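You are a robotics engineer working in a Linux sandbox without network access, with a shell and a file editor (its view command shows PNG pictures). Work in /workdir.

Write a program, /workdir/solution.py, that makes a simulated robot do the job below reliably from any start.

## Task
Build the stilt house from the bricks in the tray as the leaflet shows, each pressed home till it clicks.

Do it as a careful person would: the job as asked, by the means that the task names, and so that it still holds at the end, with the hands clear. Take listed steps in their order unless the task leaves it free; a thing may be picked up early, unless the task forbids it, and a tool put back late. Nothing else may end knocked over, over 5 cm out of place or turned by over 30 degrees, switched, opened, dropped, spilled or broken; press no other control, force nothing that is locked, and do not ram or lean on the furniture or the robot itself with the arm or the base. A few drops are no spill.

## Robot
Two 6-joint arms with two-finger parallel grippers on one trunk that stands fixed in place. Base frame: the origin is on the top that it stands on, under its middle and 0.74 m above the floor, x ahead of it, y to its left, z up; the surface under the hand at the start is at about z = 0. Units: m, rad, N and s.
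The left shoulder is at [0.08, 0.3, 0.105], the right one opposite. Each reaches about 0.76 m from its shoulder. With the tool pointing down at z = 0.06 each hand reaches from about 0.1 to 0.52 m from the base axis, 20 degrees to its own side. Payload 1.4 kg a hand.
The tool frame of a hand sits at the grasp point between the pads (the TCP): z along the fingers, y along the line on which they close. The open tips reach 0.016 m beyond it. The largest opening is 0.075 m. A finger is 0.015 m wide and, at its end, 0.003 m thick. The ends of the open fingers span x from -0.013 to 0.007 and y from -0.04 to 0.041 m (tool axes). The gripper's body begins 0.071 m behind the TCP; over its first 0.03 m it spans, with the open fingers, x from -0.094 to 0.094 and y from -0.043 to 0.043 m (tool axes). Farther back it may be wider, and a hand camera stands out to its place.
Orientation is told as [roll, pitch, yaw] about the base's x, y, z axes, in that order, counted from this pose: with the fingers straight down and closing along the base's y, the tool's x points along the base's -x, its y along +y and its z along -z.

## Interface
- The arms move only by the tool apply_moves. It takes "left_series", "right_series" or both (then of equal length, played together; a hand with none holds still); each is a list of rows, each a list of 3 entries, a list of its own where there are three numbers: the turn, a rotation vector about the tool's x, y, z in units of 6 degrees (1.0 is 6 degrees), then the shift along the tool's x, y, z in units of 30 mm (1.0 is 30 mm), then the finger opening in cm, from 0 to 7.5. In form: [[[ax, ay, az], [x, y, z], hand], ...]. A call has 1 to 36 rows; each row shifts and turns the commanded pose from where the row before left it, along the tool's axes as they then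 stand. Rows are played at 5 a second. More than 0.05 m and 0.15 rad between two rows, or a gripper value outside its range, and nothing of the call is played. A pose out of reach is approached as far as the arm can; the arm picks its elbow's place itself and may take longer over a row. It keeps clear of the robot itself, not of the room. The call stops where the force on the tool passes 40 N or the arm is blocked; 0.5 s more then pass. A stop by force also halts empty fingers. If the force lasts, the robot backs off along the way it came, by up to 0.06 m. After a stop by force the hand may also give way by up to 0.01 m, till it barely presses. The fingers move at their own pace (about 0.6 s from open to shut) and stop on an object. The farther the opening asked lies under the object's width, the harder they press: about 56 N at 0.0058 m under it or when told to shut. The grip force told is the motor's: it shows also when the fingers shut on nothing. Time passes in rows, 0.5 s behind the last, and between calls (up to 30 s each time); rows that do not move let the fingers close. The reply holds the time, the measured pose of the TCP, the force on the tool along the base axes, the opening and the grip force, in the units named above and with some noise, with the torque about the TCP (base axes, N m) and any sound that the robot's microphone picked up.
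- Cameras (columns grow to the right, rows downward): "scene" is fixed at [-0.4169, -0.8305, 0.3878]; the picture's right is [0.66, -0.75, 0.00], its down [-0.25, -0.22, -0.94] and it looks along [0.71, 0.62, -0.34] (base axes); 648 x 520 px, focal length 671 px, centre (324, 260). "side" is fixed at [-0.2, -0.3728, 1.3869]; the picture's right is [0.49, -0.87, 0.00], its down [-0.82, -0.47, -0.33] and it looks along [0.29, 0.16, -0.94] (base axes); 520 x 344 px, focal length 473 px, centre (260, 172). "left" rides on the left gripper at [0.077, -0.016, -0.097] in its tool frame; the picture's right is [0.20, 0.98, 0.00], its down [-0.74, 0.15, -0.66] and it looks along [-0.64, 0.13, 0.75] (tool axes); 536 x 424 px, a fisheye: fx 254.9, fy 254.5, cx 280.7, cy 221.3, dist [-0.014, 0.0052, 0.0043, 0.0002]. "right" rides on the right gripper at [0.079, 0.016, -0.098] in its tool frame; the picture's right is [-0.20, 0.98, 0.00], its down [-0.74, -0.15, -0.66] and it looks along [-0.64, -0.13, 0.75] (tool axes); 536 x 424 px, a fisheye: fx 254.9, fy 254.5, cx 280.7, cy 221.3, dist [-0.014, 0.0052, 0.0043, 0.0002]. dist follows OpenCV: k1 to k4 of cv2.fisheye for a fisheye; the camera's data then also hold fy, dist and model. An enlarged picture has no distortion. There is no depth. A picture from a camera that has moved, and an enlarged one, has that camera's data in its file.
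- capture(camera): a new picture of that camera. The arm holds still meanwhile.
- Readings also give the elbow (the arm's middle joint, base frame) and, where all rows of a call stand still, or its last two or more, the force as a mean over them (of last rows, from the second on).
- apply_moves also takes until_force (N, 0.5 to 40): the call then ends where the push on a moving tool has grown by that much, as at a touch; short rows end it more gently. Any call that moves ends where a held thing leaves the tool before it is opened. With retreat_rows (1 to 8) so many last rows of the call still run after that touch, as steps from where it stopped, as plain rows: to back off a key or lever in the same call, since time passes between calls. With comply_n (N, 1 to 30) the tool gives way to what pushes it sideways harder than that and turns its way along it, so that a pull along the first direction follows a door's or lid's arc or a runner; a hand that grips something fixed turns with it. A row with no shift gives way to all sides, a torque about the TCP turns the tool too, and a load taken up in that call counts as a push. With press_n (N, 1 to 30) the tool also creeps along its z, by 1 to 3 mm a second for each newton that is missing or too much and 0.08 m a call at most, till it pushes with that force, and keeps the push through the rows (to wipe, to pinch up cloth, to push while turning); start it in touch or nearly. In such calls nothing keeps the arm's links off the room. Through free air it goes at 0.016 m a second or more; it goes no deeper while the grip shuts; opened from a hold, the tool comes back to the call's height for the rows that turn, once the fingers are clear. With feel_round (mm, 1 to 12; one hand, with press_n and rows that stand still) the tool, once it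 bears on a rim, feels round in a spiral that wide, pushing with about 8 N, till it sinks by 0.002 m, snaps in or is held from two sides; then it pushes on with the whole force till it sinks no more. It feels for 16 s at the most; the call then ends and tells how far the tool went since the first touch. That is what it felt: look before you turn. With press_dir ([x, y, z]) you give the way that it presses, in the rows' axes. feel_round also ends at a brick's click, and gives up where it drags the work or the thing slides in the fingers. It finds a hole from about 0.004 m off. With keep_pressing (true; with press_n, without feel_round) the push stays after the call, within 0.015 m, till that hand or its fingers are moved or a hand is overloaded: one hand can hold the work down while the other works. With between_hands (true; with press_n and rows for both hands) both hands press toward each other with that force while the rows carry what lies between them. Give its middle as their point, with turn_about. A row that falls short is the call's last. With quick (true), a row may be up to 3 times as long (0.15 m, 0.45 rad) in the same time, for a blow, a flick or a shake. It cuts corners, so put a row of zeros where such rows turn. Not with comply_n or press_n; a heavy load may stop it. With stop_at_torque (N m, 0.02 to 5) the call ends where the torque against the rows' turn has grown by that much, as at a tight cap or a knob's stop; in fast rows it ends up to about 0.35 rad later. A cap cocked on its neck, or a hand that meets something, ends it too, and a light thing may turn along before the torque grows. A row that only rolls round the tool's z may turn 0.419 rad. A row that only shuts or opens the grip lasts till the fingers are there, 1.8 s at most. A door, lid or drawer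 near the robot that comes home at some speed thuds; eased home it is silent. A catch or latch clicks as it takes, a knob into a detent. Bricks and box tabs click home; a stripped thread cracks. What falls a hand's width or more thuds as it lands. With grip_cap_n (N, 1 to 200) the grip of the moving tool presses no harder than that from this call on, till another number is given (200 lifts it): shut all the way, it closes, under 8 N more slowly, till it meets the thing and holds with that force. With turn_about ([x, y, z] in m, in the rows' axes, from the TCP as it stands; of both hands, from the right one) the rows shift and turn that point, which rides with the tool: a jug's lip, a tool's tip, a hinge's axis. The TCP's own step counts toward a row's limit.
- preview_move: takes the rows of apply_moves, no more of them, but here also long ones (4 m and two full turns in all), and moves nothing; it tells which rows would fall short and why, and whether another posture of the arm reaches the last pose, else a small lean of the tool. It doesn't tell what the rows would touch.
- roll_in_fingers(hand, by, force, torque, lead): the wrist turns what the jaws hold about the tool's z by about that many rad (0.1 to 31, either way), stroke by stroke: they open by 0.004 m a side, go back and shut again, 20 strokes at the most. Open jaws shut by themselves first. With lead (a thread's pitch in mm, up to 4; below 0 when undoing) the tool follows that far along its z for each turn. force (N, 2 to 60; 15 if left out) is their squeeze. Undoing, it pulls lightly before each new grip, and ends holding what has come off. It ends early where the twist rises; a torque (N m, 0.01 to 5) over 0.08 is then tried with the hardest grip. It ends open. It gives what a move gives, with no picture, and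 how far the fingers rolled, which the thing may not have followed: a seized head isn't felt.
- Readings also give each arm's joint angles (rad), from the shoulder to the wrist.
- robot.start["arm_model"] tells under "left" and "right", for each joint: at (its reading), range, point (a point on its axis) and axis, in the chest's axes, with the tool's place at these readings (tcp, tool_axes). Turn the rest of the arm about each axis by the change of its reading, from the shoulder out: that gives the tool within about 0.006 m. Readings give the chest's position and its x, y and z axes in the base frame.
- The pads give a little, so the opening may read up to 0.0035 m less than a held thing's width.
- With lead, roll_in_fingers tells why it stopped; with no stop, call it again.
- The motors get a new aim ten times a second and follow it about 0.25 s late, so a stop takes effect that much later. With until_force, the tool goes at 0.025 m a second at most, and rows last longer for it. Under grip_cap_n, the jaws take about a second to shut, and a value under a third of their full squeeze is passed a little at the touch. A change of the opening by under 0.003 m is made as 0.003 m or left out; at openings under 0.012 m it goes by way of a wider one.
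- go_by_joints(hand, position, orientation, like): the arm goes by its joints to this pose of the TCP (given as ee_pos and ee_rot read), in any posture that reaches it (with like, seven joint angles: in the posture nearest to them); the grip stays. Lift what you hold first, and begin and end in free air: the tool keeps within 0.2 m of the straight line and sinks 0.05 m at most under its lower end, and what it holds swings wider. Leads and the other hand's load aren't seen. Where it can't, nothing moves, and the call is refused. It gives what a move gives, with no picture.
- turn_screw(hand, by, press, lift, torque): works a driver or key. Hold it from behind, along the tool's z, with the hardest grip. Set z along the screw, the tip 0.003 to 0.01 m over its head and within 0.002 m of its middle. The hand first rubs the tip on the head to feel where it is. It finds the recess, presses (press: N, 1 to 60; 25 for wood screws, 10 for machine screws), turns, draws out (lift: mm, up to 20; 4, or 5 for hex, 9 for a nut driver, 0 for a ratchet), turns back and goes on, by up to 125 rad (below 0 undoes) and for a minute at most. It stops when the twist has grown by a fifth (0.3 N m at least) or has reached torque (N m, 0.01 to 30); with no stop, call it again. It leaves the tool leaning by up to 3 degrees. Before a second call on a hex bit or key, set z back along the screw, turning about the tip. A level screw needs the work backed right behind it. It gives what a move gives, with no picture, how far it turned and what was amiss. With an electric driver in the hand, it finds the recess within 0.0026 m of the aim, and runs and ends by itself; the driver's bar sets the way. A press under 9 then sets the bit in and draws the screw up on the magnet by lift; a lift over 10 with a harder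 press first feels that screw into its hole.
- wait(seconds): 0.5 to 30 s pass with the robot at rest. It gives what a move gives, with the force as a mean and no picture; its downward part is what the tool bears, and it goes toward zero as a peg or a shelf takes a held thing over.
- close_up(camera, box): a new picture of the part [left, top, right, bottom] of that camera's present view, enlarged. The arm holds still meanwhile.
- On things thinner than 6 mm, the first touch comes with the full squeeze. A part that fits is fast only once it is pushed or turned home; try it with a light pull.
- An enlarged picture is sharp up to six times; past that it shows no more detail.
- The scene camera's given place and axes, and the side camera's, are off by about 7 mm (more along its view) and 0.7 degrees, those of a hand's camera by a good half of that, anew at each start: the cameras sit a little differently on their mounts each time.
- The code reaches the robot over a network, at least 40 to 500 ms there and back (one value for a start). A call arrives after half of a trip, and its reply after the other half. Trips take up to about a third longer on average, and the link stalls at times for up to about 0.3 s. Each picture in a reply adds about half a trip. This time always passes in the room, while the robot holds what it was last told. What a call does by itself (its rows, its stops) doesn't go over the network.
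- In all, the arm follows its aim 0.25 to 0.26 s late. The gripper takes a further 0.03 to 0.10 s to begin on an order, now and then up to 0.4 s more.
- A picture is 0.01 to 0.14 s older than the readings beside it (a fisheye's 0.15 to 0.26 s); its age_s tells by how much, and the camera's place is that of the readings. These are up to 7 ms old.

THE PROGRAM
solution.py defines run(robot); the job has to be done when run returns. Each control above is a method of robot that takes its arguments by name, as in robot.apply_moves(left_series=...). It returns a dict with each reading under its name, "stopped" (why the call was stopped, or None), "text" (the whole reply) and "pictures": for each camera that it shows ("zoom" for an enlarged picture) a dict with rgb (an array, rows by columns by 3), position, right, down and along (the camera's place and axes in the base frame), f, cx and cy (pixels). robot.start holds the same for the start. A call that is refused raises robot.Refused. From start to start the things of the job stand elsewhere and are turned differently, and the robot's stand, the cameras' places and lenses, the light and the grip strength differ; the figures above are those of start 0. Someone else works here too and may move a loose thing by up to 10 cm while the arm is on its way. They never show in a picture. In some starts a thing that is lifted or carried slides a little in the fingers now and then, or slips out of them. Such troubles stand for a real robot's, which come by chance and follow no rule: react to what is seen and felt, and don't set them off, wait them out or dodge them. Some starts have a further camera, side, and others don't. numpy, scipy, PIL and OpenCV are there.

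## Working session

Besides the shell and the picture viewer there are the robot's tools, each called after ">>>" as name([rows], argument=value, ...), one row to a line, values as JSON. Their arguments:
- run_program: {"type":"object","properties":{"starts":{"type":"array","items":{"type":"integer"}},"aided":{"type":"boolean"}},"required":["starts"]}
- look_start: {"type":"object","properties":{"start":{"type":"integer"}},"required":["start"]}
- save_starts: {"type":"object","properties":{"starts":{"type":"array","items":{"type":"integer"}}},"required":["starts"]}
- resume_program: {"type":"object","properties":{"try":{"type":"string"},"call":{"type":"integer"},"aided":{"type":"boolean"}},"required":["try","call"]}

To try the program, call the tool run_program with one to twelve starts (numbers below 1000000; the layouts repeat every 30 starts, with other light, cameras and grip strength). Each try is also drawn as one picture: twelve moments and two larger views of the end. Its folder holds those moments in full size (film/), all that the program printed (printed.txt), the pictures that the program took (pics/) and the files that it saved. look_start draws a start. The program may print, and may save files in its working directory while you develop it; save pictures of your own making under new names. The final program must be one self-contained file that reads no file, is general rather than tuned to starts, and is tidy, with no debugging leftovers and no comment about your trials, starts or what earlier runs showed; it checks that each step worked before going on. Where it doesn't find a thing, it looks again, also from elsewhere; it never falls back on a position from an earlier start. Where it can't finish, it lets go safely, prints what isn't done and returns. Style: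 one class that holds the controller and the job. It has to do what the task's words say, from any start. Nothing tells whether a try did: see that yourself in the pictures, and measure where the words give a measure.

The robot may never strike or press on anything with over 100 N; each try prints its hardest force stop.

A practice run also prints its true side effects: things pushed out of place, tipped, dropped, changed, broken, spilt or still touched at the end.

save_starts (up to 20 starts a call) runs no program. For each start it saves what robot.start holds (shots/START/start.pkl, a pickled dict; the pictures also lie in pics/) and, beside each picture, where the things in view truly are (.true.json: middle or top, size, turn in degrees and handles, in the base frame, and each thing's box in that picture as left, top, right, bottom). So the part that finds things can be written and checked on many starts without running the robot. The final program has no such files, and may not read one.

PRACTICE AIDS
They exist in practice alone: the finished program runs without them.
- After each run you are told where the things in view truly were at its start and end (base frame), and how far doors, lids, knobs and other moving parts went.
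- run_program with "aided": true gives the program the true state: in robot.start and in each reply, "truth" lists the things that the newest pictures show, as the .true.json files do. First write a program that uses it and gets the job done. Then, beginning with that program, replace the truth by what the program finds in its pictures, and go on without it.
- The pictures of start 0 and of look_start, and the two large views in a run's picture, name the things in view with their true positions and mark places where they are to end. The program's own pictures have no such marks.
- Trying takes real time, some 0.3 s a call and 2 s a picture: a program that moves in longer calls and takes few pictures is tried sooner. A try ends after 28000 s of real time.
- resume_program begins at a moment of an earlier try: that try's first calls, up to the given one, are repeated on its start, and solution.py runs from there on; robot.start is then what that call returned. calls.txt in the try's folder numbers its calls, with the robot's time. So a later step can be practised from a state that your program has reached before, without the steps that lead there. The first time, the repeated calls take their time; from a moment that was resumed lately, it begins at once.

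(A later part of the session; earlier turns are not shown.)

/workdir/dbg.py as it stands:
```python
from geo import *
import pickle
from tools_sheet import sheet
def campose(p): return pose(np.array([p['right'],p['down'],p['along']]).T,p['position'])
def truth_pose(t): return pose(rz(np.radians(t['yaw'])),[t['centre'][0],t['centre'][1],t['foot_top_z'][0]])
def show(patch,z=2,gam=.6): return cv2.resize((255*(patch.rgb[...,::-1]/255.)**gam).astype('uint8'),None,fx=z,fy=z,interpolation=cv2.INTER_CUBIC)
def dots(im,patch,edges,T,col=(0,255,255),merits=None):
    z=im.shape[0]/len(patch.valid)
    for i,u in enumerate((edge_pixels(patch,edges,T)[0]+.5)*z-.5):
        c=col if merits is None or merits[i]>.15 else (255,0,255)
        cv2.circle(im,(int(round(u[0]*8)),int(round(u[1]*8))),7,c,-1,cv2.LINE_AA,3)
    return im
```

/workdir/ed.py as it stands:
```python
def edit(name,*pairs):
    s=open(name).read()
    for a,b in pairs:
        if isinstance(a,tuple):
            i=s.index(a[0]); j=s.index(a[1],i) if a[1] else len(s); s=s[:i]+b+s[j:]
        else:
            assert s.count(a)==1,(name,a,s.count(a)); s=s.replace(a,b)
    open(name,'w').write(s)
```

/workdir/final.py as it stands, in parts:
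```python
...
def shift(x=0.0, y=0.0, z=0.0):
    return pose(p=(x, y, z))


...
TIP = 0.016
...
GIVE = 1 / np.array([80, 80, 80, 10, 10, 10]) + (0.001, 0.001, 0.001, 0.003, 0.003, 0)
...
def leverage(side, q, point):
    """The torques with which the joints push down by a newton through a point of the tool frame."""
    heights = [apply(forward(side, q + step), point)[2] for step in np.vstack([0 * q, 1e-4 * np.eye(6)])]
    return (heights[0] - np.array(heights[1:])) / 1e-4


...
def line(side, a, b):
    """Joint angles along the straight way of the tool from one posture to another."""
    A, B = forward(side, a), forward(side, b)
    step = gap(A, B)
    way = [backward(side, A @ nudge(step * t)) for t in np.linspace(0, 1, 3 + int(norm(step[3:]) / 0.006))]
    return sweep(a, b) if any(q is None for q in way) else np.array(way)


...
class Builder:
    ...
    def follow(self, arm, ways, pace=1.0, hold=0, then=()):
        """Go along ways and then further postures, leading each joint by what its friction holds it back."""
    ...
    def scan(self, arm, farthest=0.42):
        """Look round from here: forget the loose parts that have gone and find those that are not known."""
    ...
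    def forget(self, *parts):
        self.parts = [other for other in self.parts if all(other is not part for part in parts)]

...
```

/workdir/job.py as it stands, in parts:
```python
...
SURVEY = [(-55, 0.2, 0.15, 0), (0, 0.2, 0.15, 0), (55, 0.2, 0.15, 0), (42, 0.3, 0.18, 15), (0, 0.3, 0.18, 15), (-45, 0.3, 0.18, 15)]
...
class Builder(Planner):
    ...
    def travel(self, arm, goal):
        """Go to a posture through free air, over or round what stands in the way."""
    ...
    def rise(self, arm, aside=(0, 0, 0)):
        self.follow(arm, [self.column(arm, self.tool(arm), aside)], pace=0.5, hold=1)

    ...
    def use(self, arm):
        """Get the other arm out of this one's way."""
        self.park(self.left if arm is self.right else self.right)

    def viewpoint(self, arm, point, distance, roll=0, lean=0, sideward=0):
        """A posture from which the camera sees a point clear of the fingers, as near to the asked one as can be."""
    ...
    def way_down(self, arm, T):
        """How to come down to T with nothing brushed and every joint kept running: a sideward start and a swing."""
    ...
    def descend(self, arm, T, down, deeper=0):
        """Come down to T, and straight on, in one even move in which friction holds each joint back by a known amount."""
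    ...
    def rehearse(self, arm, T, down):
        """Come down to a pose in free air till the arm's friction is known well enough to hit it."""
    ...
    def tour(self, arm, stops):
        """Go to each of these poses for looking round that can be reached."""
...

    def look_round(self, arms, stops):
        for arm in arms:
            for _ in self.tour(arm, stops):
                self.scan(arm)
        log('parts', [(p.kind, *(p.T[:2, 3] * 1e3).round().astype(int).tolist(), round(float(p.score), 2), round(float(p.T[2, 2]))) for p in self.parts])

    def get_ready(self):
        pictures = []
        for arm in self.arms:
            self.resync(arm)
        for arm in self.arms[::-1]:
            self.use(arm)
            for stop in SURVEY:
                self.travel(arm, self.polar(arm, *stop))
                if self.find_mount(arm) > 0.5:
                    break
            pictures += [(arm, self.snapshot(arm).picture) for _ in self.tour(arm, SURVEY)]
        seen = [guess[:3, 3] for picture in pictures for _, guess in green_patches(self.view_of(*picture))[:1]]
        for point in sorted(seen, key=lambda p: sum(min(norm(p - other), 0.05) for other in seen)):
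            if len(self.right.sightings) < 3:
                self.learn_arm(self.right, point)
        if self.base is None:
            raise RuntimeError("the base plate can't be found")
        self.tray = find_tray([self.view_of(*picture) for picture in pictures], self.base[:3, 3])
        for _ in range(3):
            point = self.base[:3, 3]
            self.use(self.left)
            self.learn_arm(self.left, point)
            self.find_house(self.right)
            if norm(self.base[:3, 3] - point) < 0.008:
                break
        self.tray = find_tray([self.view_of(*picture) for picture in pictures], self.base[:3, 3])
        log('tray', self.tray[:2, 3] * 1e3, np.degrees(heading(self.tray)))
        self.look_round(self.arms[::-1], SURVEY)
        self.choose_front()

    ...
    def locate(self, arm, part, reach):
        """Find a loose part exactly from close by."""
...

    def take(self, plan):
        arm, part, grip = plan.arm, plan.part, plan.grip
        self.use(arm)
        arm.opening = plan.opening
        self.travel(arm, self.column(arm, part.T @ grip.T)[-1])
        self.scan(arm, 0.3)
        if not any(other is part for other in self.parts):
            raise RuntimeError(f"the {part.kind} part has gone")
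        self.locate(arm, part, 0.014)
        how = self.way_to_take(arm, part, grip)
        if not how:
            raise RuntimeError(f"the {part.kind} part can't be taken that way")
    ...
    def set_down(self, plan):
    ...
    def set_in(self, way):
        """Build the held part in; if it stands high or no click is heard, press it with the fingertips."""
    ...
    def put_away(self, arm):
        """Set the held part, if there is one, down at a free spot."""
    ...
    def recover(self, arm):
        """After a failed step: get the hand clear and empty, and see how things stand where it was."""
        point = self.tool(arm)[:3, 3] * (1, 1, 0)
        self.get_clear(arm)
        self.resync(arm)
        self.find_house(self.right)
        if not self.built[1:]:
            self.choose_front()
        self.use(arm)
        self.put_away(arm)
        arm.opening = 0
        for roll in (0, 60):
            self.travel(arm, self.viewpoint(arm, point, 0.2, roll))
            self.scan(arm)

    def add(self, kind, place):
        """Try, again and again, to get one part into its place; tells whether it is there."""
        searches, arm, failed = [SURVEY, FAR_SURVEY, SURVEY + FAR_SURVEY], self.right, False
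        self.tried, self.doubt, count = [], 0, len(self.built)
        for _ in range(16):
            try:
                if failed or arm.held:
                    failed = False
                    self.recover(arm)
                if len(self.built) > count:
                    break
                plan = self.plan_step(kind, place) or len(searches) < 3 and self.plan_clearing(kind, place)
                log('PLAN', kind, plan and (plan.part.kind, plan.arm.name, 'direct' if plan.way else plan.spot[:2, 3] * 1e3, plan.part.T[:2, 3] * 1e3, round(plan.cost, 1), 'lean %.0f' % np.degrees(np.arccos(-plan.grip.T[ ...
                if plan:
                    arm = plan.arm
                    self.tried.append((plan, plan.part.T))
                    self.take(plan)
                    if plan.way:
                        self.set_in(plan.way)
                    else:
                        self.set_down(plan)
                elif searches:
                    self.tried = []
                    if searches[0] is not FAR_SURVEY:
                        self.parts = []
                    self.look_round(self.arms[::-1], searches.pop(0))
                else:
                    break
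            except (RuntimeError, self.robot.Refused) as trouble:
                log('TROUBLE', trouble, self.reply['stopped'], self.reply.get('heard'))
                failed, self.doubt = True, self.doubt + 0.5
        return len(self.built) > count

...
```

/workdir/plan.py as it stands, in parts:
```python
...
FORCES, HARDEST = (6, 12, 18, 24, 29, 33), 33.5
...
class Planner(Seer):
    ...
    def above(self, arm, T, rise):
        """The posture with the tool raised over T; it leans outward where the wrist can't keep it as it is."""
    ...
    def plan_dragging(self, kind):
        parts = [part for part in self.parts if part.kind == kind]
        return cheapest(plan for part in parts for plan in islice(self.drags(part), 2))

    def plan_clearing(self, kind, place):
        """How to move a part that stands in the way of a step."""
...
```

```bash
cd /workdir && sed -n 255,385p job.py
```

```text
        self.scan(arm, 0.3)
        if not any(other is part for other in self.parts):
            raise RuntimeError(f"the {part.kind} part has gone")
        self.locate(arm, part, 0.014)
        how = self.way_to_take(arm, part, grip)
        if not how:
            raise RuntimeError(f"the {part.kind} part can't be taken that way")
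        arm.opening = how.opening
        self.follow(arm, [line(arm.side, arm.q, self.above(arm, part.T @ grip.T, 0.025))], pace=0.6, hold=1)
        self.locate(arm, part, 0.01)
        T = part.T @ grip.T
        clear = apply(part.T, part.shape.corners)[:, 2].max() + 0.003 - apply(T, (0, 0, TIP))[2]
        over = shift(z=clear) @ T
        down = self.way_down(arm, over)
        self.rehearse(arm, over, down)
        for _ in range(3 if grip.on_studs else 1):
            off = self.reach_down(arm, over, down, clear)
            with suppress(RuntimeError):
                self.grip(arm, 0)
            log('   width %.1f of %.1f' % (arm.width * 1e3, grip.width * 1e3), self.reply[arm.name + '_grasp_force'])
            wider = arm.width + 0.001 - grip.width
            if abs(wider) < 0.003:
                taken = nudge(off * (0, 1, 0, 1, 0, 1)) @ inverse(grip.T)
                arm.held = NS(part=part, kind=part.kind, shape=part.shape, T=taken, taken=taken, width=grip.width, farther=0)
                self.forget(part)
                return self.rise(arm)
            self.grip(arm, how.opening)
            clear -= 0.0014 * np.sign(wider)
        raise RuntimeError(f"the {part.kind} part isn't between the fingers")

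    def reach_down(self, arm, over, down, depth):
        """Bring the open fingers down to a depth under a pose; tells by how much they fall short of it."""
        deeper = depth
        for _ in range(3):
            self.descend(arm, over, down, deeper)
            off = gap(self.tool(arm), shift(z=-depth) @ over)
            log('   at grip', off * 1e3)
            if abs(off[5]) > 0.006:
                raise RuntimeError("the fingers don't get down round a part")
            if abs(off[5]) < 0.0014 and abs(off[3]) < 0.0025:
                break
            deeper += 0.7 * off[5]
        return off

    def holds(self, arm):
        return bool(arm.held and abs(arm.width + 0.001 - arm.held.width) < 0.003)

    def check_grip(self, arm):
        if not self.holds(arm):
            raise RuntimeError(f"the {arm.held.kind} part has slipped out")

    def carried(self, arm):
        return [(arm.held.shape, self.tool(arm) @ arm.held.T)] if arm.held else []

    def check_held(self, arm, view):
        """Find how the held part sits in the fingers."""
        held = arm.held
        self.check_grip(arm)
        roll = 0.03 if held.shape.window else 0.004
        pieces, spread = [(held.shape, held.taken)], (roll, 0.1, 0.01, 0.01, 0.002, 0.01)
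        fit = self.fit(view, pieces, view.tool, spread, 0.008, others=self.house())
        if held.shape.height == PLATE:
            fit = self.best_row(view, pieces, fit, spread, self.house())
        if fit.score < 0.2:
            raise RuntimeError(f"the {held.kind} part can't be seen in the fingers")
        slid = gap(view.tool, fit.T)
        if abs(slid[1]) * np.ptp(apply(held.taken, held.shape.corners)[:, 0]) < 0.002:
            fit.T = refine([(fit.patch, fit.edges)], fit.T, view.tool, (roll / 2, 0.001, 0.003, 0.01, 0.002, 0.01), (2, 2)).T
        held.T = inverse(view.tool) @ fit.T @ held.taken
        held.ray = apply(held.T, held.shape.centre) - arm.mount[:3, 3]
        held.T = shift(*held.ray * held.farther) @ held.T
        log('   held %.2f' % fit.score, np.r_[slid[:3], gap(view.tool, fit.T)[3:]] * 1e3)
        overlay('held', fit)

    def let_go(self, arm, opening):
        """Open the fingers and draw them up; if something stops them, they first rise with the least gap."""
        width, arm.held = arm.held.width, None
        self.grip(arm, opening)
        if arm.width < opening - 0.0015:
            log('   wedged', arm.width)
            self.grip(arm, width + 0.0004)
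            self.follow(arm, [line(arm.side, arm.q, self.above(arm, self.tool(arm), 0.005))], pace=0.2, hold=1)
            self.grip(arm, opening)
        self.rise(arm)

    def set_down(self, plan):
        arm, held = plan.arm, plan.arm.held
        self.travel(arm, self.column(arm, plan.spot @ inverse(held.T))[-1])
        with suppress(RuntimeError):
            self.check_held(arm, self.look(arm, apply(self.tool(arm) @ held.T, held.shape.centre), 0.07))
        self.check_grip(arm)
        T = shift(z=0.003) @ plan.spot @ inverse(held.T)
        self.descend(arm, T, self.way_down(arm, T), 0.005)
        held.part.T = settled(held.shape, plan.spot)
        self.parts.append(held.part)
        self.let_go(arm, plan.release)

    # ------------------------------------------------------------ building

    def fit_house(self, view, centre, radius, reach, others=()):
        """Find the house round a point of it: standing as it did, or else tilted, or else shifted and turned."""
        level, fit = levelled(self.base), NS(score=-1)
        for below, guess, spread, wide, turns in ((0, level, ON_HOUSE, reach, (0,)), (0.38, self.base, TILTED, reach, (0,)),
                                                  (0.33, level, ON_HOUSE, 0.025, np.radians(np.arange(-12, 13, 3)))):
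            if fit.score < below:
                other = self.fit(view, self.built, guess, spread, wide, turns, others, centre, radius)
                fit = other if other.score > 1.12 * fit.score else fit
        fit.moved = gap(self.base, fit.T)[2:] * 1e3
        if fit.score > 0.27:
            self.base = fit.T
        return fit

    def measure(self, arm, place, reach=0.004, anew=False):
        """The turn and shift by which the held part is off its place; anew also finds how it sits in the fingers."""
        held = arm.held
        self.check_grip(arm)
        centre = (apply(self.base @ place, (0, 0, 0)) + apply(self.tool(arm) @ held.T, held.shape.centre)) / 2
        radius = max(0.06, norm(held.shape.half) + 0.025)
        view = self.look(arm, centre, radius + 0.008)
        if anew:
            self.check_held(arm, view)
        house = self.fit_house(view, centre, radius, reach, [(held.shape, view.tool @ held.T)])
        overlay('measure', house)
        if house.score <= 0.27:
            raise RuntimeError("the house isn't where it was")
        off = gap(self.base @ place, view.tool @ held.T)
        log('   measure %.2f' % house.score, 'off', off * 1e3, 'level %.1f' % (self.level(held.shape, place, off) * 1e3), 'F%.0f' % self.reply[arm.name + '_ft_force'][2], 'house', house.moved)
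        return off

    def studs_under(self, shape, place):
        """The feet of the studs that a part at its place sits on, in its frame."""
```

```bash
cd /workdir && cat see.py && cat body.py
```

```text
from body import *

KINDS = list(SHAPES)
# The house as the leaflet shows it, step by step: kind, the middle's column and row on the base
# (columns from the left, rows from the back), the height in plates and the quarter turns.
STEPS = [("brown", 1.5, 0.5, 0, 0), ("brown", 5.5, 0.5, 0, 0), ("brown", 1.5, 4.5, 0, 0), ("brown", 5.5, 4.5, 0, 0),
         ("beige", 2, 2.5, 3, 1), ("beige", 5, 2.5, 3, 1),
         ("white", 3.5, 0, 4, 0), ("white", 3.5, 3, 4, 0),
         ("yellow", 1, 1.5, 4, 1), ("yellow", 6, 1.5, 4, 1),
         ("red", 2, 1.5, 10, 2), ("red", 5, 1.5, 10, 0),
         ("black", 3.5, 1.5, 13, 1), ("grey", 3.5, 6.5, 0, 3), ("blue", 6.5, 6.5, 0, 0)]
HOUSE = [(kind, pose(rz(turns * np.pi / 2), ((column - 3.5) * PITCH, (3.5 - row) * PITCH, (1 + level) * PLATE)))
         for kind, column, row, level, turns in STEPS]
LYING = (0.004, 0.004, 0.1, 0.03, 0.03, 0.002)


class Seer(Controller):
    def __init__(self, robot):
        super().__init__(robot)
        self.base = self.tray = None
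        self.built = [(SHAPES["green"], EYE)]
        self.parts, self.tried, self.doubt, self.unheard = [], [], 0, 0

    def snapshot(self, arm):
        return self.view_of(arm, self.robot.capture(camera=arm.name)["pictures"][arm.name])

    def floor(self, point):
        """The height of the tray or the table at a point."""
        return TRAY if (np.abs(apply(inverse(self.tray), point)[:2]) < TRAY_HALF).all() else 0.0

    def house(self):
        return [] if self.base is None else placed(self.built, self.base)

    def loose(self, but=None):
        return [(part.shape, part.T) for part in self.parts if part is not but]

    def missing(self, kind):
        wanted = [k for k, _ in HOUSE[len(self.built) - 1:]].count(kind)
        return wanted - [part.kind for part in self.parts].count(kind)

    def scan(self, arm, farthest=0.42):
        """Look round from here: forget the loose parts that have gone and find those that are not known."""
        view = self.snapshot(arm)
        free = usable(view, self.house() + ROBOT + [(LEAFLET, self.tray)])
        names = colour_names(view, free)

        def share(part):
            """How much of a part is in view, and how much of that has its colour."""
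            away = norm(part.T[:3, 3] - view.camera[:3, 3])
            nearer = [(shape, T) for shape, T in self.loose(part) if norm(T[:3, 3] - view.camera[:3, 3]) < away]
            area = cover(view, [(part.shape, part.T)]) > 0
            seen = names[area & (free > cover(view, nearer))] == KINDS.index(part.kind)
            return len(seen) / (area.sum() + 1) * (away < farthest), seen.sum() / (len(seen) + 1)

        def stays(part):
            seen, same = share(part)
            return seen < 0.6 or same > 0.2 or self.fit(view, [(part.shape, EYE)], part.T, LYING, 0.014).score > 0.3

        self.parts = list(filter(stays, self.parts))
        for kind in ("red", "blue", "yellow", "brown", "black", "grey", "beige", "white"):
            shape, mask = SHAPES[kind], (names == KINDS.index(kind)) & (free > 0)
            for _ in range(8):
                known = cv2.dilate(cover(view, self.loose()), np.ones((7, 7), np.uint8))
                outlines = blobs(mask & (known == 0), 120)
                if not outlines:
                    break
                blob = cv2.fillPoly(0 * free, outlines[:1], 1) > 0
                centre = on_level(view, np.argwhere(blob).mean(0)[::-1], TRAY + 0.6 * shape.height)[0]
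                size = blob.sum() / (cover(view, [(shape, shift(*centre[:2]))]).sum() + 1)
                spread = norm(on_level(view, outlines[0], centre[2]) - centre).max() - norm(shape.half)
                part = None
                if 0.3 < size < 4 and spread < 0.07 and norm(centre - view.camera[:3, 3]) < farthest:
                    part = self.identify(arm, view, kind, centre, 0.012 + np.clip(max(spread, 0.03 - 0.04 * size), 0, 0.03))
                part and log('      blob',kind,(centre*1e3).round(),'size %.2f spread %.3f'%(size,spread),part and ('%.2f'%part.score,part.T[2,2].round(1),np.round(share(part),2)))
                if not (part and part.score > 0.25 and share(part)[0] > 0.6 and share(part)[1] > 0.4 and self.note(part)):
                    mask &= ~blob

    def note(self, part):
        """Put a part in the stead of the known ones that take up its place, unless one of them was seen much better."""
        outline = moved_balls(part.T, outline_points(part.shape))
        rivals = [other for other in self.parts if norm(other.T[:3, 3] - part.T[:3, 3]) < 0.014
                  or other.kind == part.kind and clearance(outline, [(other.shape, other.T)]) < 0.002]
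        if any(other.score > part.score + 0.15 for other in rivals):
            return False
        self.forget(*rivals)
        self.parts.append(part)
        return True

    def forget(self, *parts):
        self.parts = [other for other in self.parts if all(other is not part for part in parts)]

    def fit_rest(self, view, shape, rest, guess, spread, reach, turns, others):
        """Find a part that rests in this way; the evidence for it counts how much of its edges is there."""
        fit = self.fit(view, [(shape if upright(rest) else shape.fallen, rest)], guess, spread, reach, turns, others)
        fit.rest, fit.evidence = rest, (fit.score - 0.1) * fit.count * (1.1 if upright(rest) else 1)
        return fit

    def identify(self, arm, view, kind, centre, reach):
        """The likeliest pose of a part of this kind near a point."""
        shape, guess, others, fits = SHAPES[kind], shift(*centre[:2], self.floor(centre)), self.house() + self.loose(), []
        view = self.look(arm, centre, norm(shape.half) + reach + 0.015) or view
        for rest in shape.rests:
            turns = np.arange(0, 2 * np.pi / (1 if fits else shape.turns), np.radians(9))
            fits.append(self.fit_rest(view, shape, rest, guess, LYING, reach, turns, others))
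            if fits[0].score > 0.4 or self.missing(kind) <= 0:
                break
        fit = self.best_side(view, shape, max(fits, key=lambda fit: fit.evidence), others)
        return NS(kind=kind, shape=shape, T=fit.T @ fit.rest, score=fit.score)

    def best_side(self, view, shape, fit, others):
        """A part's fit, or a better one with its studs and its underside changed round if that is in doubt."""
        def flipped(fit):
            rest = settled(shape, fit.rest @ pose(rx(np.pi), 2 * shape.centre))
            return self.fit_rest(view, shape, shift(z=-lowest(shape, rest)) @ rest, fit.T, LYING, 0.005, (0,), others)

        if shape.slope or not fit.count or upright(fit.rest) and not self.doubt:
            return fit
        other = flipped(fit)
        merits = [one.score if abs(fit.rest[2, 2]) < 0.5 else one.evidence for one in (fit, flipped(other), other)]
        log('   sides %.2f %.2f  %.2f %.2f' % (fit.score, other.score, max(merits[:2]), merits[2]), fit.rest[2, 2].round(1))
        return other if merits[2] > 1.02 * max(merits[:2]) else fit
from arm import *
from devlog import log, overlay


def line(side, a, b):
    """Joint angles along the straight way of the tool from one posture to another."""
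    A, B = forward(side, a), forward(side, b)
    step = gap(A, B)
    way = [backward(side, A @ nudge(step * t)) for t in np.linspace(0, 1, 3 + int(norm(step[3:]) / 0.006))]
    return sweep(a, b) if any(q is None for q in way) else np.array(way)


def sweep(a, b):
    return np.linspace(a, b, 3 + int(np.abs(b - a).max() / 0.03))


def timed(side, way, pace):
    """A way's postures row by row, with a soft start and end."""
    poses = [forward(side, q) for q in way]
    steps = np.array([gap(a, b) for a, b in zip(poses, poses[1:])])
    run = np.r_[0, np.cumsum(np.maximum(norm(steps[:, :3]) / 0.125, norm(steps[:, 3:]) / 0.04) / pace + 1e-9)]
    for count in range(1, 999):
        i = np.arange(count) + 0.5
        done = np.cumsum(np.minimum(1, np.minimum(i / 1.5, i[::-1] / 2.5)))
        if done[-1] >= run[-1]:
            return np.array([np.interp(done * run[-1] / done[-1], run, angles) for angles in way.T]).T


def model_edges(pieces):
    return np.vstack([moved_edges(place, shape.edges) for shape, place in pieces])


def on_plane(T, eye, z):
    """A pose moved along the line of sight to a height."""
    return shift(*(T[:3, 3] - eye) * (z - T[2, 3]) / (T[2, 3] - eye[2])) @ T


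def placed(pieces, T):
    return [(shape, T @ place) for shape, place in pieces]


class Controller:
    def __init__(self, robot):
        self.robot, self.clicks, self.clicks_before, self.random = robot, 0, 0, np.random.default_rng(0)
        self.arms = self.right, self.left = [self.make_arm(*a) for a in (("right", 1), ("left", -1))]

    def make_arm(self, name, side):
        start = self.robot.start
        tool, lens = read_tool(start, name), start["pictures"][name]
        mount, q = inverse(tool) @ read_camera(lens), backward(side, tool)
        return NS(name=name, side=side, q=q, command=q, commanded=tool, lag=LAG.copy(), lean=np.zeros(6),
                  opening=0.075, width=0.075, held=None, lens=lens, points=hand_points(side), told_mount=mount, mount=mount,
                  errors=ERROR_GUESS, stand=stand(side, ERROR_GUESS), sightings=[])

    # ------------------------------------------------------------ moving

    def call(self, control, **arguments):
        reply = getattr(self.robot, control)(**arguments)
        for arm in self.arms:
            if arm.name + "_ee_pos" in reply:
                q = backward(arm.side, read_tool(reply, arm.name))
                arm.q = np.delete(reply[arm.name + "_joint angles"], 2) if joint_room(q) < 0 else q
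                arm.width = reply[arm.name + "_width"]
        self.reply = reply
        self.clicks += reply.get("heard", "").count("click") - reply.get("heard", "").count("pop")
        return reply

    def listen(self):
        self.clicks_before = self.clicks

    def clicked(self):
        """Whether more has clicked home than popped loose since the robot began to listen."""
        return self.clicks > self.clicks_before

    def resync(self, arm):
        """Put the commanded pose, which a stop leaves unknown, where the hand is."""
        tool = forward(arm.side, arm.q)
        R = tool[:3, :3] @ DOWN
        angles = [np.arctan2(R[2, 1], R[2, 2]), -np.arcsin(R[2, 0]), heading(R)]
        arm.command, arm.commanded, arm.lean = arm.q, tool, np.zeros(6)
        with suppress(self.robot.Refused):
            self.call("go_by_joints", hand=arm.name, position=tool[:3, 3].tolist(), orientation=[float(a) for a in angles])

    def play(self, arm, commands):
        """Command these postures, one a row."""
        rows = []
        for q in commands:
            start = arm.commanded
            whole = gap(start, forward(arm.side, q))
            count = int(max(norm(whole[:3]) / 0.148, norm(whole[3:]) / 0.049)) + 1
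            for part in np.arange(1, count + 1) / count:
                step = np.round(gap(arm.commanded, start @ nudge(whole * part)) / GRAIN) * GRAIN
                rows.append([(step[:3] / np.radians(6)).tolist(), (step[3:] / 0.03).tolist(), float(100 * arm.opening)])
                arm.commanded = arm.commanded @ nudge(step)
        for i in range(0, len(rows), 36):
            reply = self.call("apply_moves", **{arm.name + "_series": rows[i:i + 36]})
            if reply["stopped"] or any("out of reach" in key for key in reply):
                log('   stopped', reply['stopped'], [reply[key] for key in reply if 'out of reach' in key])
                self.resync(arm)
                raise RuntimeError(f"the {arm.name} arm was stopped")
        arm.command = commands[-1]

    def follow(self, arm, ways, pace=1.0, hold=0, then=()):
        """Go along ways and then further postures, leading each joint by what its friction holds it back."""
        commands, last = [], ways[0][0]
        for q in [q for way in ways for q in timed(arm.side, way, pace)] + list(then):
            arm.lean = np.where(np.abs(q - last) > 3e-4, np.where(q > last, arm.lag[1], arm.lag[0]), arm.lean)
            commands.append(np.clip(q + arm.lean, JOINT_RANGE[0] + 0.01, JOINT_RANGE[1] - 0.01))
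            last = q
        self.play(arm, commands + commands[-1:] * hold)

    def learn_lag(self, arm):
        """Learn from the end of a move through free air how far each joint stays behind."""
        joints = (arm.lean > arm.lag.mean(0)).astype(int), range(6)
        arm.lag[joints] += 0.6 * (arm.command - arm.q - arm.lag[joints])
        arm.lag = np.clip(arm.lag, LAG - 0.018, LAG + 0.018)

    def grip(self, arm, opening):
        arm.opening = float(np.clip(opening, 0, 0.075))
        self.play(arm, [arm.command] * 2)

    def tool(self, arm):
        return true_tool(arm.side, arm.q, arm.errors)

    # ------------------------------------------------------------ seeing

    def look(self, arm, centre, radius):
        """An enlarged picture of a ball in the room, or None if that is out of view."""
        aim = apply(inverse(self.tool(arm) @ arm.mount), centre)
        middle, half = project(arm.lens, aim), max(45, 1.05 * arm.lens["f"] * np.arctan(radius / norm(aim)))
        size = arm.lens["rgb"].shape[1::-1]
        if (middle < 10).any() or (middle + 10 > size).any():
            return None
        box = np.clip([middle - half, middle + half], 0, size).ravel()
        picture = self.robot.close_up(camera=arm.name, box=box.tolist())["pictures"]["zoom"]
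        return self.view_of(arm, picture)

    def view_of(self, arm, picture):
        q = backward(arm.side, read_camera(picture) @ inverse(arm.told_mount))
        tool = true_tool(arm.side, q, arm.errors)
        return NS(picture=picture, q=q, tool=tool, camera=tool @ arm.mount @ nudge(arm.errors[10:16]),
                  hand=[(solid, tool) for solid in finger_solids(arm.width)])

    def fit(self, view, pieces, guess, spread, reach, turns=(0,), others=(), centre=None, radius=None, depths=(0,)):
        """Find a model of (shape, pose) pieces within reach of a guessed pose, turned by one of turns."""
        edges = model_edges(pieces)
        if centre is None:
            middle = (edges[:, :3].min(0) + edges[:, :3].max(0)) / 2
            centre, radius = apply(guess, middle), norm(edges[:, :3] - middle).max() + 0.003
        ray = view.camera[:3, 3] - centre
        sharp = view.picture["f"] / norm(ray)

        def seen(patch, T):
            return seen_edges(patch, edges, T, view.hand + list(others) + placed(pieces, T))

        patch = make_patch(view, centre, radius + reach, min(2000, 180 / (radius + reach), 1.5 * sharp))
        found = []
        for turn in turns:
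            T = guess @ pose(rz(turn))
            e = seen(patch, T)
            found += [(*slide(patch, e, shift(*ray * depth) @ T, reach), e) for depth in depths if len(e) > 20]
        if reach > 0.02:
            again = [on_plane(T, view.camera[:3, 3], guess[2, 3]) for _, T, _ in sorted(found, key=lambda a: -a[0])[:8]]
            found = [(*slide(patch, e, T, reach), e) for T in again for e in [seen(patch, T)] if len(e) > 20]
        fits = []
        for _, T, e in sorted(found, key=lambda a: -a[0])[:3]:
            prior = guess @ pose(rz(heading(inverse(guess) @ T))) if len(turns) > 3 else guess
            fits.append((refine([(patch, e)], T, prior, spread), prior))
        if not fits:
            return NS(T=guess, score=0, count=0)
        best, prior = max(fits, key=lambda f: f[0].score)
        patch = make_patch(view, apply(best.T @ inverse(guess), centre), radius, min(3500, 300 / radius, 1.5 * sharp))
        e = seen(patch, best.T)
        if len(e) < 20:
            return NS(T=guess, score=0, count=0)
        best = refine([(patch, e)], best.T, prior, spread)
        best.patch, best.edges = patch, e
        return best

    def best_row(self, view, pieces, fit, spread, others):
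        """The best of a fit and those that are a row of studs aside from it, which look much alike."""
        axes = PITCH * (fit.T @ pieces[0][1])[:3, :2].T
        aside = max((self.fit(view, pieces, shift(*step) @ fit.T, spread, 0.002, others=others) for step in (*axes, *-axes)),
                    key=lambda other: other.score)
        log('   rows %.2f %.2f' % (fit.score, aside.score), fit.count, aside.count)
        return aside if aside.score > 1.08 * fit.score and aside.count > 0.8 * fit.count else fit

    def find_mount(self, arm):
        """Find where the camera truly sits from how it sees the fingers."""
        sights = []
        for opening in (0.04, 0.075):
            self.grip(arm, opening)
            self.play(arm, [arm.command])
            view = self.look(arm, apply(self.tool(arm), (0, 0, -0.005)), 0.06)
            patch = make_patch(NS(picture=view.picture, camera=arm.told_mount), (0, 0, 0), 0.06, 3000)
            sights.append((patch, seen_edges(patch, finger_edges(arm.width), EYE, [])))
        ray = arm.told_mount[:3, 3] / norm(arm.told_mount[:3, 3])
        starts = sorted((slide(*sight, shift(*ray * depth), 0.014) for sight in sights
                         for depth in np.linspace(-0.012, 0.012, 13)), key=lambda a: -a[0])
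        fit = max((refine(sights, T, EYE, [0.007] * 3 + [0.005] * 3) for _, T in starts[:5]), key=lambda f: f.score)
        arm.mount = inverse(fit.T) @ arm.told_mount
        log('mount %.2f' % fit.score, gap(arm.told_mount, arm.mount) * 1e3)
        return fit.score

    def calibrate(self, arm, base, loose):
        """Fit the arm's errors, and the base plate's pose, to all sightings of that plate."""
        def plate(x):
            return base @ pose(rz(x[22]), (x[23], x[24], 0))

        def misses(x):
            mount, out = arm.mount @ nudge(x[10:16]), []
            for q, X in arm.sightings:
                miss = gap(plate(x), true_tool(arm.side, q, x) @ mount @ X)
                miss = miss / np.repeat((0.012, 0.003), 3) / norm(X[:3, 3])
                out.append(miss / (1 + (miss / 3) ** 2) ** 0.35)
            return np.r_[np.ravel(out), (x[:22] - ERROR_GUESS) / ERROR_SPREAD, x[22:] / (5 * loose, loose, loose)]

        x = least_squares(misses, np.r_[arm.errors, 0, 0, 0], x_scale=0.01, ftol=1e-4).x
        arm.errors, arm.stand = x[:22], stand(arm.side, x)
        return plate(x)
```

```bash
cd /workdir && cat dev.py devrun.py && ls runs 2>/dev/null | tail -5; ls -d */ | head -50
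```

```text
"""development-only helpers: logging, recording, overlays"""
import time,pickle,os,traceback
from dbg import *
np.set_printoptions(precision=2,suppress=True,linewidth=220)
LOG=open('log.txt','w')
def log(*a): print(*a,file=LOG,flush=True)
class Rec:
    def __init__(s,robot):
        s._r=robot; s.start=robot.start; s.Refused=robot.Refused; s.n=0; s.f=open('rec.pkl','wb'); s.truth={}; s.clock=0
        pickle.dump(robot.start,s.f)
    def __getattr__(s,name):
        def f(**k):
            s.n+=1
            if s.n>1500: raise KeyboardInterrupt('too many calls')
            try: r=getattr(s._r,name)(**k)
            except s.Refused as e:
                log('REFUSED',name,e); pickle.dump((name,k,str(e)),s.f); raise
            c=dict(r)
            if 'pictures' in r: c['pictures']={a:dict(p,rgb=cv2.imencode('.png',p['rgb'])[1]) for a,p in r['pictures'].items()}
            pickle.dump((name,k,c),s.f); s.f.flush(); s.last=r; s.clock=r.get('clock',s.clock)
            return r
        return f
def overlay(name,*fits):
    ims=[cv2.resize(dots(show(f.patch,2),f.patch,f.edges,f.T,merits=f.merits),(500,500),interpolation=cv2.INTER_AREA) for f in fits if f.count]
    if ims: cv2.imwrite(name+'.jpg',np.hstack(ims))
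import sys; sys.path.insert(0,'/workdir')
import os; os.environ['OMP_NUM_THREADS']=os.environ['OPENBLAS_NUM_THREADS']='1'
from job import *; import dev, devlog, traceback, glob, pickle
cv2.setNumThreads(1)
def state_for(start):
    c=[]
    for f in glob.glob('/workdir/runs/*/log.txt'):
        for l in open(f):
            w=l.split()
            if len(w)==5 and w[3]=='STEP' and abs(float(w[1])-start['clock'])<3:
                p=f[:-7]+'state_%s.pkl'%w[0]
                if os.path.exists(p):
                    q=pickle.load(open(p,'rb'))['right'].q
                    c.append((round(float(norm(q-np.delete(start['right_joint angles'],2))),2),p))
    return min(c)[1]
def job(c): c.go_on()
def run(robot):
    r=dev.Rec(robot); devlog.H.update(file=dev.LOG,robot=r,draw=dev.overlay)
    try:
        if robot.start['clock']>5:
            p=state_for(robot.start); log('RESUME',p)
            c=Builder.__new__(Builder); c.robot=r; job(devlog.restore(c,p))
        else: Builder(r).build()
    except BaseException: log(traceback.format_exc())
    log('END')
037_start207
037_start208
037_start209
038_start207
039_start207
__pycache__/
old19/
old31/
pics/
runs/
shots/
start0/
v/
```

```bash
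cd /workdir && cat arm.py | head -120; cat build.py
```

```text
from geo import *

# ---------------------------------------------------------------- arms

JOINT_RANGE = np.array([(-2.583, -1.536, 0.035, -1.536, 0.035, -2.059), (3.019, 2.059, 3.054, 1.536, 3.107, 2.059)])
SHOULDER, UPPER_ARM, FOREARM = np.array([0.02, 0, 0.105]), 0.264, np.array([-0.06, 0, 0.245])
WRIST, HAND = 0.074, np.array([0.044, 0, 0.1663])
# How far a joint's command has to lead its link for each N m of load.
GIVE = 1 / np.array([80, 80, 80, 10, 10, 10]) + (0.001, 0.001, 0.001, 0.003, 0.003, 0)
# By how much friction keeps each joint behind its command, running down and running up.
LAG = 1e-3 * np.array([(-5, -22, -12, -11, -11, -11), (6, 15, 14, 9, 13, 12)])
# The finest turn and shift that a row can ask for.
GRAIN = np.repeat((np.radians(0.01), 1e-4), 3)
# Guesses and spreads of an arm's errors: six joint offsets, the give of four joints under the
# arm's weight, the camera's turn and shift on its mount, and the turn and shift of the arm's foot.
ERROR_GUESS = np.r_[np.zeros(6), 0.001, 0.002, 0.022, 0.02, np.zeros(6), 0, -0.012, np.zeros(4)]
ERROR_SPREAD = np.r_[0.02, 0.02, 0.02, 0.05, 0.04, 0.07, 0.001, 0.002, 0.005, 0.01, [0.005] * 3, [0.0005] * 3,
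                     0.01, 0.01, 0.001, 0.01, 0.01, 0.003]


def foot(side):
    return np.array([0.06, -0.3 * side, 0])


def links(side, q):
    """Where the shoulder, the elbow and the wrist's two joints are, and the tool's pose."""
    turn, pitch = rz(side * q[0]), np.cumsum(q[1:4])
    chain = [SHOULDER, ry(pitch[0])[:, 2] * UPPER_ARM, ry(pitch[1]) @ FOREARM, ry(pitch[2])[:, 2] * WRIST]
    joints = np.cumsum(chain, 0) @ turn.T + foot(side)
    R = turn @ ry(pitch[2] - np.pi) @ rx(side * (np.pi / 2 - q[4])) @ rz(-side * q[5]) @ DOWN
    return joints, pose(R, joints[3] + R @ HAND)


def forward(side, q):
    return links(side, q)[1]


def backward(side, T):
    """The joint angles for a tool pose, whatever their range, or None if it is too far."""
    wrist = T[:3, 3] - T[:3, :3] @ HAND - foot(side)
    turn = np.arctan2(wrist[1], wrist[0])
    M = rz(-turn) @ T[:3, :3] @ DOWN
    pitch, lean, roll = np.arctan2(M[0, 2], M[2, 2]), np.arcsin(-M[1, 2]), np.arctan2(M[1, 0], M[1, 1])
    out, up = np.hypot(*wrist[:2]) - SHOULDER[0] + WRIST * np.sin(pitch), wrist[2] - SHOULDER[2] + WRIST * np.cos(pitch)
    fore = np.hypot(FOREARM[0], FOREARM[2])
    bend = (out ** 2 + up ** 2 - UPPER_ARM ** 2 - fore ** 2) / (2 * UPPER_ARM * fore)
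    if abs(bend) > 1:
        return None
    shoulder = np.arctan2(out, up) - np.arctan2(fore * np.sqrt(1 - bend ** 2), UPPER_ARM + fore * bend)
    elbow = np.arccos(bend) - np.arctan2(FOREARM[0], FOREARM[2])
    return np.array([side * turn, shoulder, elbow, pitch + np.pi - shoulder - elbow, np.pi / 2 - side * lean, -side * roll])


def joint_room(q):
    """How far the joints are from their ends and the elbow from being straight."""
    return -1.0 if q is None else min((q - JOINT_RANGE[0]).min(), (JOINT_RANGE[1] - q).min(), q[2] - 0.45)


def own_room(side, q):
    """How far the hand is from where the robot stops it short of itself."""
    joints, tool = links(side, q)
    balls = apply(tool, [(-0.037, 0, -0.045), (0.084, 0.018 * side, -0.108)])
    rooms = [norm((joints[2] - foot(-side))[:2]) - 0.135]
    for start, run, radius in ((foot(side), (0, 0, 0.05), 0.077), (foot(-side), (0, 0, 0.05), 0.105),
                               (joints[0], joints[1] - joints[0], 0.04), ((-0.017, 0, 0), (0, 0, 0.1), 0.054)):
        along = np.clip((balls - start) @ run / np.dot(run, run), 0, 1)
        rooms.extend(norm(balls - start - np.outer(along, run)) - radius - (0.07, 0.016))
    return min(rooms)


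def leverage(side, q, point):
    """The torques with which the joints push down by a newton through a point of the tool frame."""
    heights = [apply(forward(side, q + step), point)[2] for step in np.vstack([0 * q, 1e-4 * np.eye(6)])]
    return (heights[0] - np.array(heights[1:])) / 1e-4


def true_joints(side, q, errors):
    """The links' angles for the angles that the motors read."""
    joints, tool = links(side, q)
    points = np.vstack([joints, apply(tool, (-0.04, 0, -0.11))]) @ rz(side * q[0])
    weights = np.array([0, 9.8, 4.9, 3.9, 7.8])
    torques = [weights[i:] @ (points[i:, 0] - points[i, 0]) for i in range(3)]
    torques.append(side * weights[3:] @ (points[3:, 1] - points[3, 1]))
    return q + errors[:6] + np.r_[0, torques * errors[6:10], 0]


def stand(side, errors):
    return shift(*foot(side)) @ nudge(errors[16:22]) @ shift(*-foot(side))


def true_tool(side, q, errors):
    return stand(side, errors) @ forward(side, true_joints(side, q, errors))


def joints_for(arm, T):
    """What the motors have to read for the tool to be truly at T, or None."""
    wanted = backward(arm.side, inverse(arm.stand) @ T)
    if wanted is None:
        return None
    q = wanted - arm.errors[:6]
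    for _ in range(2):
        q = q + wanted - true_joints(arm.side, q, arm.errors)
    return q


def read_tool(reply, name):
    roll, pitch, yaw = reply[name + "_ee_rot"]
    return pose(rz(yaw) @ ry(pitch) @ rx(roll) @ DOWN, reply[name + "_ee_pos"])


def read_camera(picture):
    u, _, vt = np.linalg.svd(np.array([picture["right"], picture["down"], picture["along"]]).T)
    return pose(u @ vt, picture["position"])
"""merge the development files into one file with one class"""
import ast, re, sys
out = sys.argv[1] if len(sys.argv) > 1 else 'final.py'
FILES = ['geo', 'arm', 'body', 'see', 'plan', 'job']
HEAD = '''"""Builds the stilt house from the bricks in the tray.

The hand cameras find the base plate and the parts by fitting models of their edges. Views of the base
plate teach each arm's errors. Each part is taken, measured against the house in one picture, set lightly
on its studs till it sinks over them, pressed till it clicks, and inspected. A part that lies badly, or in
the way, is first set down anew.
"""
'''
funcs, methods = [], []
for name in FILES:
    lines = [l for l in open(name + '.py').read().split('\n')
             if not re.search(r'(?<![.\w])(log|overlay)\(|^from \w+ import \*|^from devlog|\.moved = ', l)]
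    at = [i for i, l in enumerate(lines) if l.startswith('class ')]
    if at:
        funcs.append('\n'.join(lines[:at[0]]).strip('\n'))
        methods.append('\n'.join(lines[at[0] + 1:]).strip('\n'))
    else:
        funcs.append('\n'.join(lines).strip('\n'))
body = '\n\n'.join(methods)
# one __init__
m = re.search(r'    def __init__\(self, robot\):\n        super\(\).__init__\(robot\)\n((?:        .*\n)+)\n', body)
body = body.replace(m.group(0), '')
first = re.search(r'    def __init__\(self, robot\):\n(?:        .*\n)+', body)
body = body[:first.end()] + m.group(1) + body[first.end():]
body = body.replace('        self.go_on()\n\n    def go_on(self):\n', '').replace('in HOUSE[len(self.built) - 1:]:\n            if not self.add', 'in HOUSE:\n            if not self.add')
text = (HEAD + '\n\n\n'.join(funcs) + '\n\n\nclass Builder:\n    """The controller of both arms, and the job."""\n\n' + body
        + '\n\n\ndef run(robot):\n    cv2.setNumThreads(1)\n    Builder(robot).build()\n')
text = re.sub(r'\n{4,}', '\n\n\n', text)
ast.parse(text)
open(out, 'w').write(text)
print(out, text.count('\n'), 'lines')
```

```bash
cd /workdir && cat > e60.py <<'EOF'
from ed import edit
edit('job.py',
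('''    def take(self, plan):
        arm, part, grip = plan.arm, plan.part, plan.grip
        self.use(arm)
''','''    def approach(self, plan):
        """Bring the hand close over a part and find that exactly; gives the tool's pose for the grip."""
        arm, part, grip = plan.arm, plan.part, plan.grip
        self.use(arm)
'''),
('''        self.locate(arm, part, 0.01)
        T = part.T @ grip.T
        clear =''','''        self.locate(arm, part, 0.01)
        return part.T @ grip.T

    def drag(self, plan):
        """Stand the fingertips on a part and draw it along."""
        arm, T = plan.arm, self.approach(plan)
        self.grip(arm, plan.grip.width)
        over = shift(z=0.008) @ T
        down = self.way_down(arm, over)
        self.rehearse(arm, over, down)
        self.descend(arm, over, down, 0.008)
        way = line(arm.side, self.above(arm, T, 0), self.above(arm, plan.step @ T, 0))
        self.follow(arm, [np.array([arm.q] + [q + FORCES[0] * leverage(arm.side, q, (0, 0, TIP)) * GIVE for q in way])], pace=0.2, hold=1)
        self.forget(plan.part)
        self.rise(arm)
        self.look_over(arm, (plan.step @ plan.part.T)[:3, 3])

    def take(self, plan):
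        arm, part, grip = plan.arm, plan.part, plan.grip
        T, opening = self.approach(plan), arm.opening
        clear ='''),
('''            self.grip(arm, how.opening)
            clear -=''','''            self.grip(arm, opening)
            clear -='''),
('''        self.put_away(arm)
        arm.opening = 0
        for roll in (0, 60):
            self.travel(arm, self.viewpoint(arm, point, 0.2, roll))
            self.scan(arm)
''','''        self.put_away(arm)
        self.look_over(arm, point)
'''),
('''    def look_round(self, arms, stops):
        for arm in arms:
            for _ in self.tour(arm, stops):
                self.scan(arm)
''','''    def look_over(self, arm, point):
        arm.opening = 0
        for roll in (0, 60):
            self.travel(arm, self.viewpoint(arm, point, 0.2, roll))
            self.scan(arm)

    def look_round(self, stops, farthest=0.42):
        for arm in self.arms[::-1]:
            for _ in self.tour(arm, stops):
                self.scan(arm, farthest)
'''),
('self.look_round(self.arms[::-1], SURVEY)','self.look_round(SURVEY)'),
('self.look_round(self.arms[::-1], searches.pop(0))','self.look_round(searches.pop(0), 0.52)'),
('len(searches) < 3 and self.plan_clearing(kind, place)','len(searches) < 3 and (self.plan_clearing(kind, place) or self.plan_dragging(kind))'),
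("""'direct' if plan.way else plan.spot[:2, 3] * 1e3,""","""('drag', plan.step[:2, 3] * 1e3) if hasattr(plan, 'step') else 'direct' if plan.way else plan.spot[:2, 3] * 1e3,"""),
('''                    self.take(plan)
                    if plan.way:
                        self.set_in(plan.way)
                    else:
                        self.set_down(plan)
''','''                    self.carry_out(plan)
'''),
('''    def add(self, kind, place):''','''    def carry_out(self, plan):
        if hasattr(plan, "step"):
            return self.drag(plan)
        self.take(plan)
        if plan.way:
            self.set_in(plan.way)
        else:
            self.set_down(plan)

    def add(self, kind, place):'''),
)
EOF
PYTHONPATH=. python3 e60.py && python3 -c "import job" && grep -n "STEP\|PLAN\|parts\|TROUBLE" runs/031_start144/log.txt | cut -c1-400 | head -50
```

```text
31: 112  142  13 parts [('red', 326, 4, 0.44, 1), ('blue', 343, 72, 0.59, 1), ('yellow', 401, 28, 0.51, 1), ('beige', 249, 84, 0.43, 1), ('yellow', 204, 8, 0.56, 1), ('brown', 290, -50, 0.64, 1), ('white', 86, -113, 0.54, 1), ('red', 579, -239, 0.52, 1), ('brown', 541, -309, 0.54, 1), ('black', 575, -417, 0.56, 1), ('white', 485, -431, 0.61, 1)]
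32: 112  142  16 STEP 1
33: 112  142  16 PLAN brown ('brown', 'right', 'direct', array([289.98, -49.65]), np.float64(1.6), 'lean 0')
52: 137  182  17 STEP 2
53: 137  182  18 PLAN brown ('brown', 'right', 'direct', array([ 541.14, -308.97]), np.float64(1.9), 'lean 14')
85: 181  245  20 STEP 3
86: 181  245  20 PLAN brown ('brown', 'right', 'direct', array([ 614.07, -183.75]), np.float64(2.4), 'lean 27')
107: 208  285  21 STEP 4
108: 208  285  21 PLAN brown False
120: 245  325  26 parts [('red', 325, 4, 0.44, 1), ('blue', 343, 72, 0.58, 1), ('yellow', 400, 28, 0.52, 1), ('beige', 249, 84, 0.43, 1), ('yellow', 203, 8, 0.57, 1), ('white', 86, -113, 0.53, 1), ('red', 579, -239, 0.53, 1), ('black', 575, -417, 0.57, 1), ('white', 485, -430, 0.6, 1)]
121: 245  325  26 PLAN brown None
128: 277  377  29 parts [('red', 325, 4, 0.44, 1), ('blue', 343, 72, 0.58, 1), ('yellow', 400, 28, 0.52, 1), ('beige', 249, 84, 0.43, 1), ('yellow', 203, 8, 0.57, 1), ('white', 86, -113, 0.53, 1), ('red', 579, -239, 0.53, 1), ('black', 575, -417, 0.57, 1), ('white', 485, -430, 0.6, 1), ('grey', 654, -374, 0.5, 1), ('beige', 677, -291, 0.52, 1)]
129: 277  377  29 PLAN brown None
148: 345  465  38 parts [('red', 326, 4, 0.44, 1), ('blue', 344, 72, 0.59, 1), ('yellow', 401, 28, 0.52, 1), ('beige', 250, 84, 0.44, 1), ('yellow', 204, 8, 0.57, 1), ('white', 86, -113, 0.53, 1), ('red', 579, -239, 0.53, 1), ('black', 575, -417, 0.56, 1), ('white', 485, -431, 0.61, 1), ('grey', 654, -375, 0.5, 1), ('beige', 677, -292, 0.53, 1)]
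149: 345  465  38 PLAN brown None
```

```bash
cd /workdir && cp devrun.py solution.py && cat devlog.py | head -60; ls runs/031_start144 | head; grep -n "" runs/031_start144/calls.txt | sed -n 205,212p | cut -c1-150
```

```text
"""development-only logging; build.py drops every line that holds log( or overlay("""
import time, pickle
H = dict(file=None, robot=None, draw=None)
def log(*a):
    if H['file']:
        r = H['robot']
        if a[0] == 'STEP':
            pickle.dump({k: v for k, v in a[2].__dict__.items() if k not in ('robot', 'press_held', 'seat', 'W')}, open('state_%d.pkl' % r.n, 'wb')); a = a[:2]
        print('%4d %4.0f %3.0f' % (r.n, r.clock, time.process_time()), *a, file=H['file'], flush=True)
def overlay(name, *fits):
    if H['draw']: H['draw']('%04d_%s' % (H['robot'].n, name), *fits)
def restore(c, path):
    import geo
    c.__dict__.update(pickle.load(open(path, 'rb')))
    c.__dict__.setdefault('clicks', 0); c.__dict__.pop('clicked', None); c.__dict__.pop('last_way', None); c.__dict__.setdefault('doubt', 0); c.tried = []
    c.__dict__.setdefault('random', geo.np.random.default_rng(0))
    if 'unheard' not in c.__dict__: c.unheard, c.clicks, c.clicks_before = 0, len(c.built) - 1, 0
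    import see
    c.built = [(geo.SHAPES[k], T) for k, (s, T) in zip(['green'] + [k for k, _ in see.HOUSE], c.built)]
    for a in c.arms:
        if a.command is None: a.command = a.q
    for p in c.parts: p.shape = geo.SHAPES[p.kind]
    return c
0045_sight.jpg
0048_sight.jpg
0051_sight.jpg
0054_sight.jpg
0057_sight.jpg
0061_sight.jpg
0064_sight.jpg
0067_sight.jpg
0071_house.jpg
0115_locate.jpg
205:205 282.2 s apply_moves
206:206 283.4 s apply_moves
207:207 285.1 s apply_moves
208:208 285.1 s close_up
209:209 289.5 s apply_moves
210:210 290.5 s apply_moves
211:211 290.6 s capture
212:212 293.6 s apply_moves
```

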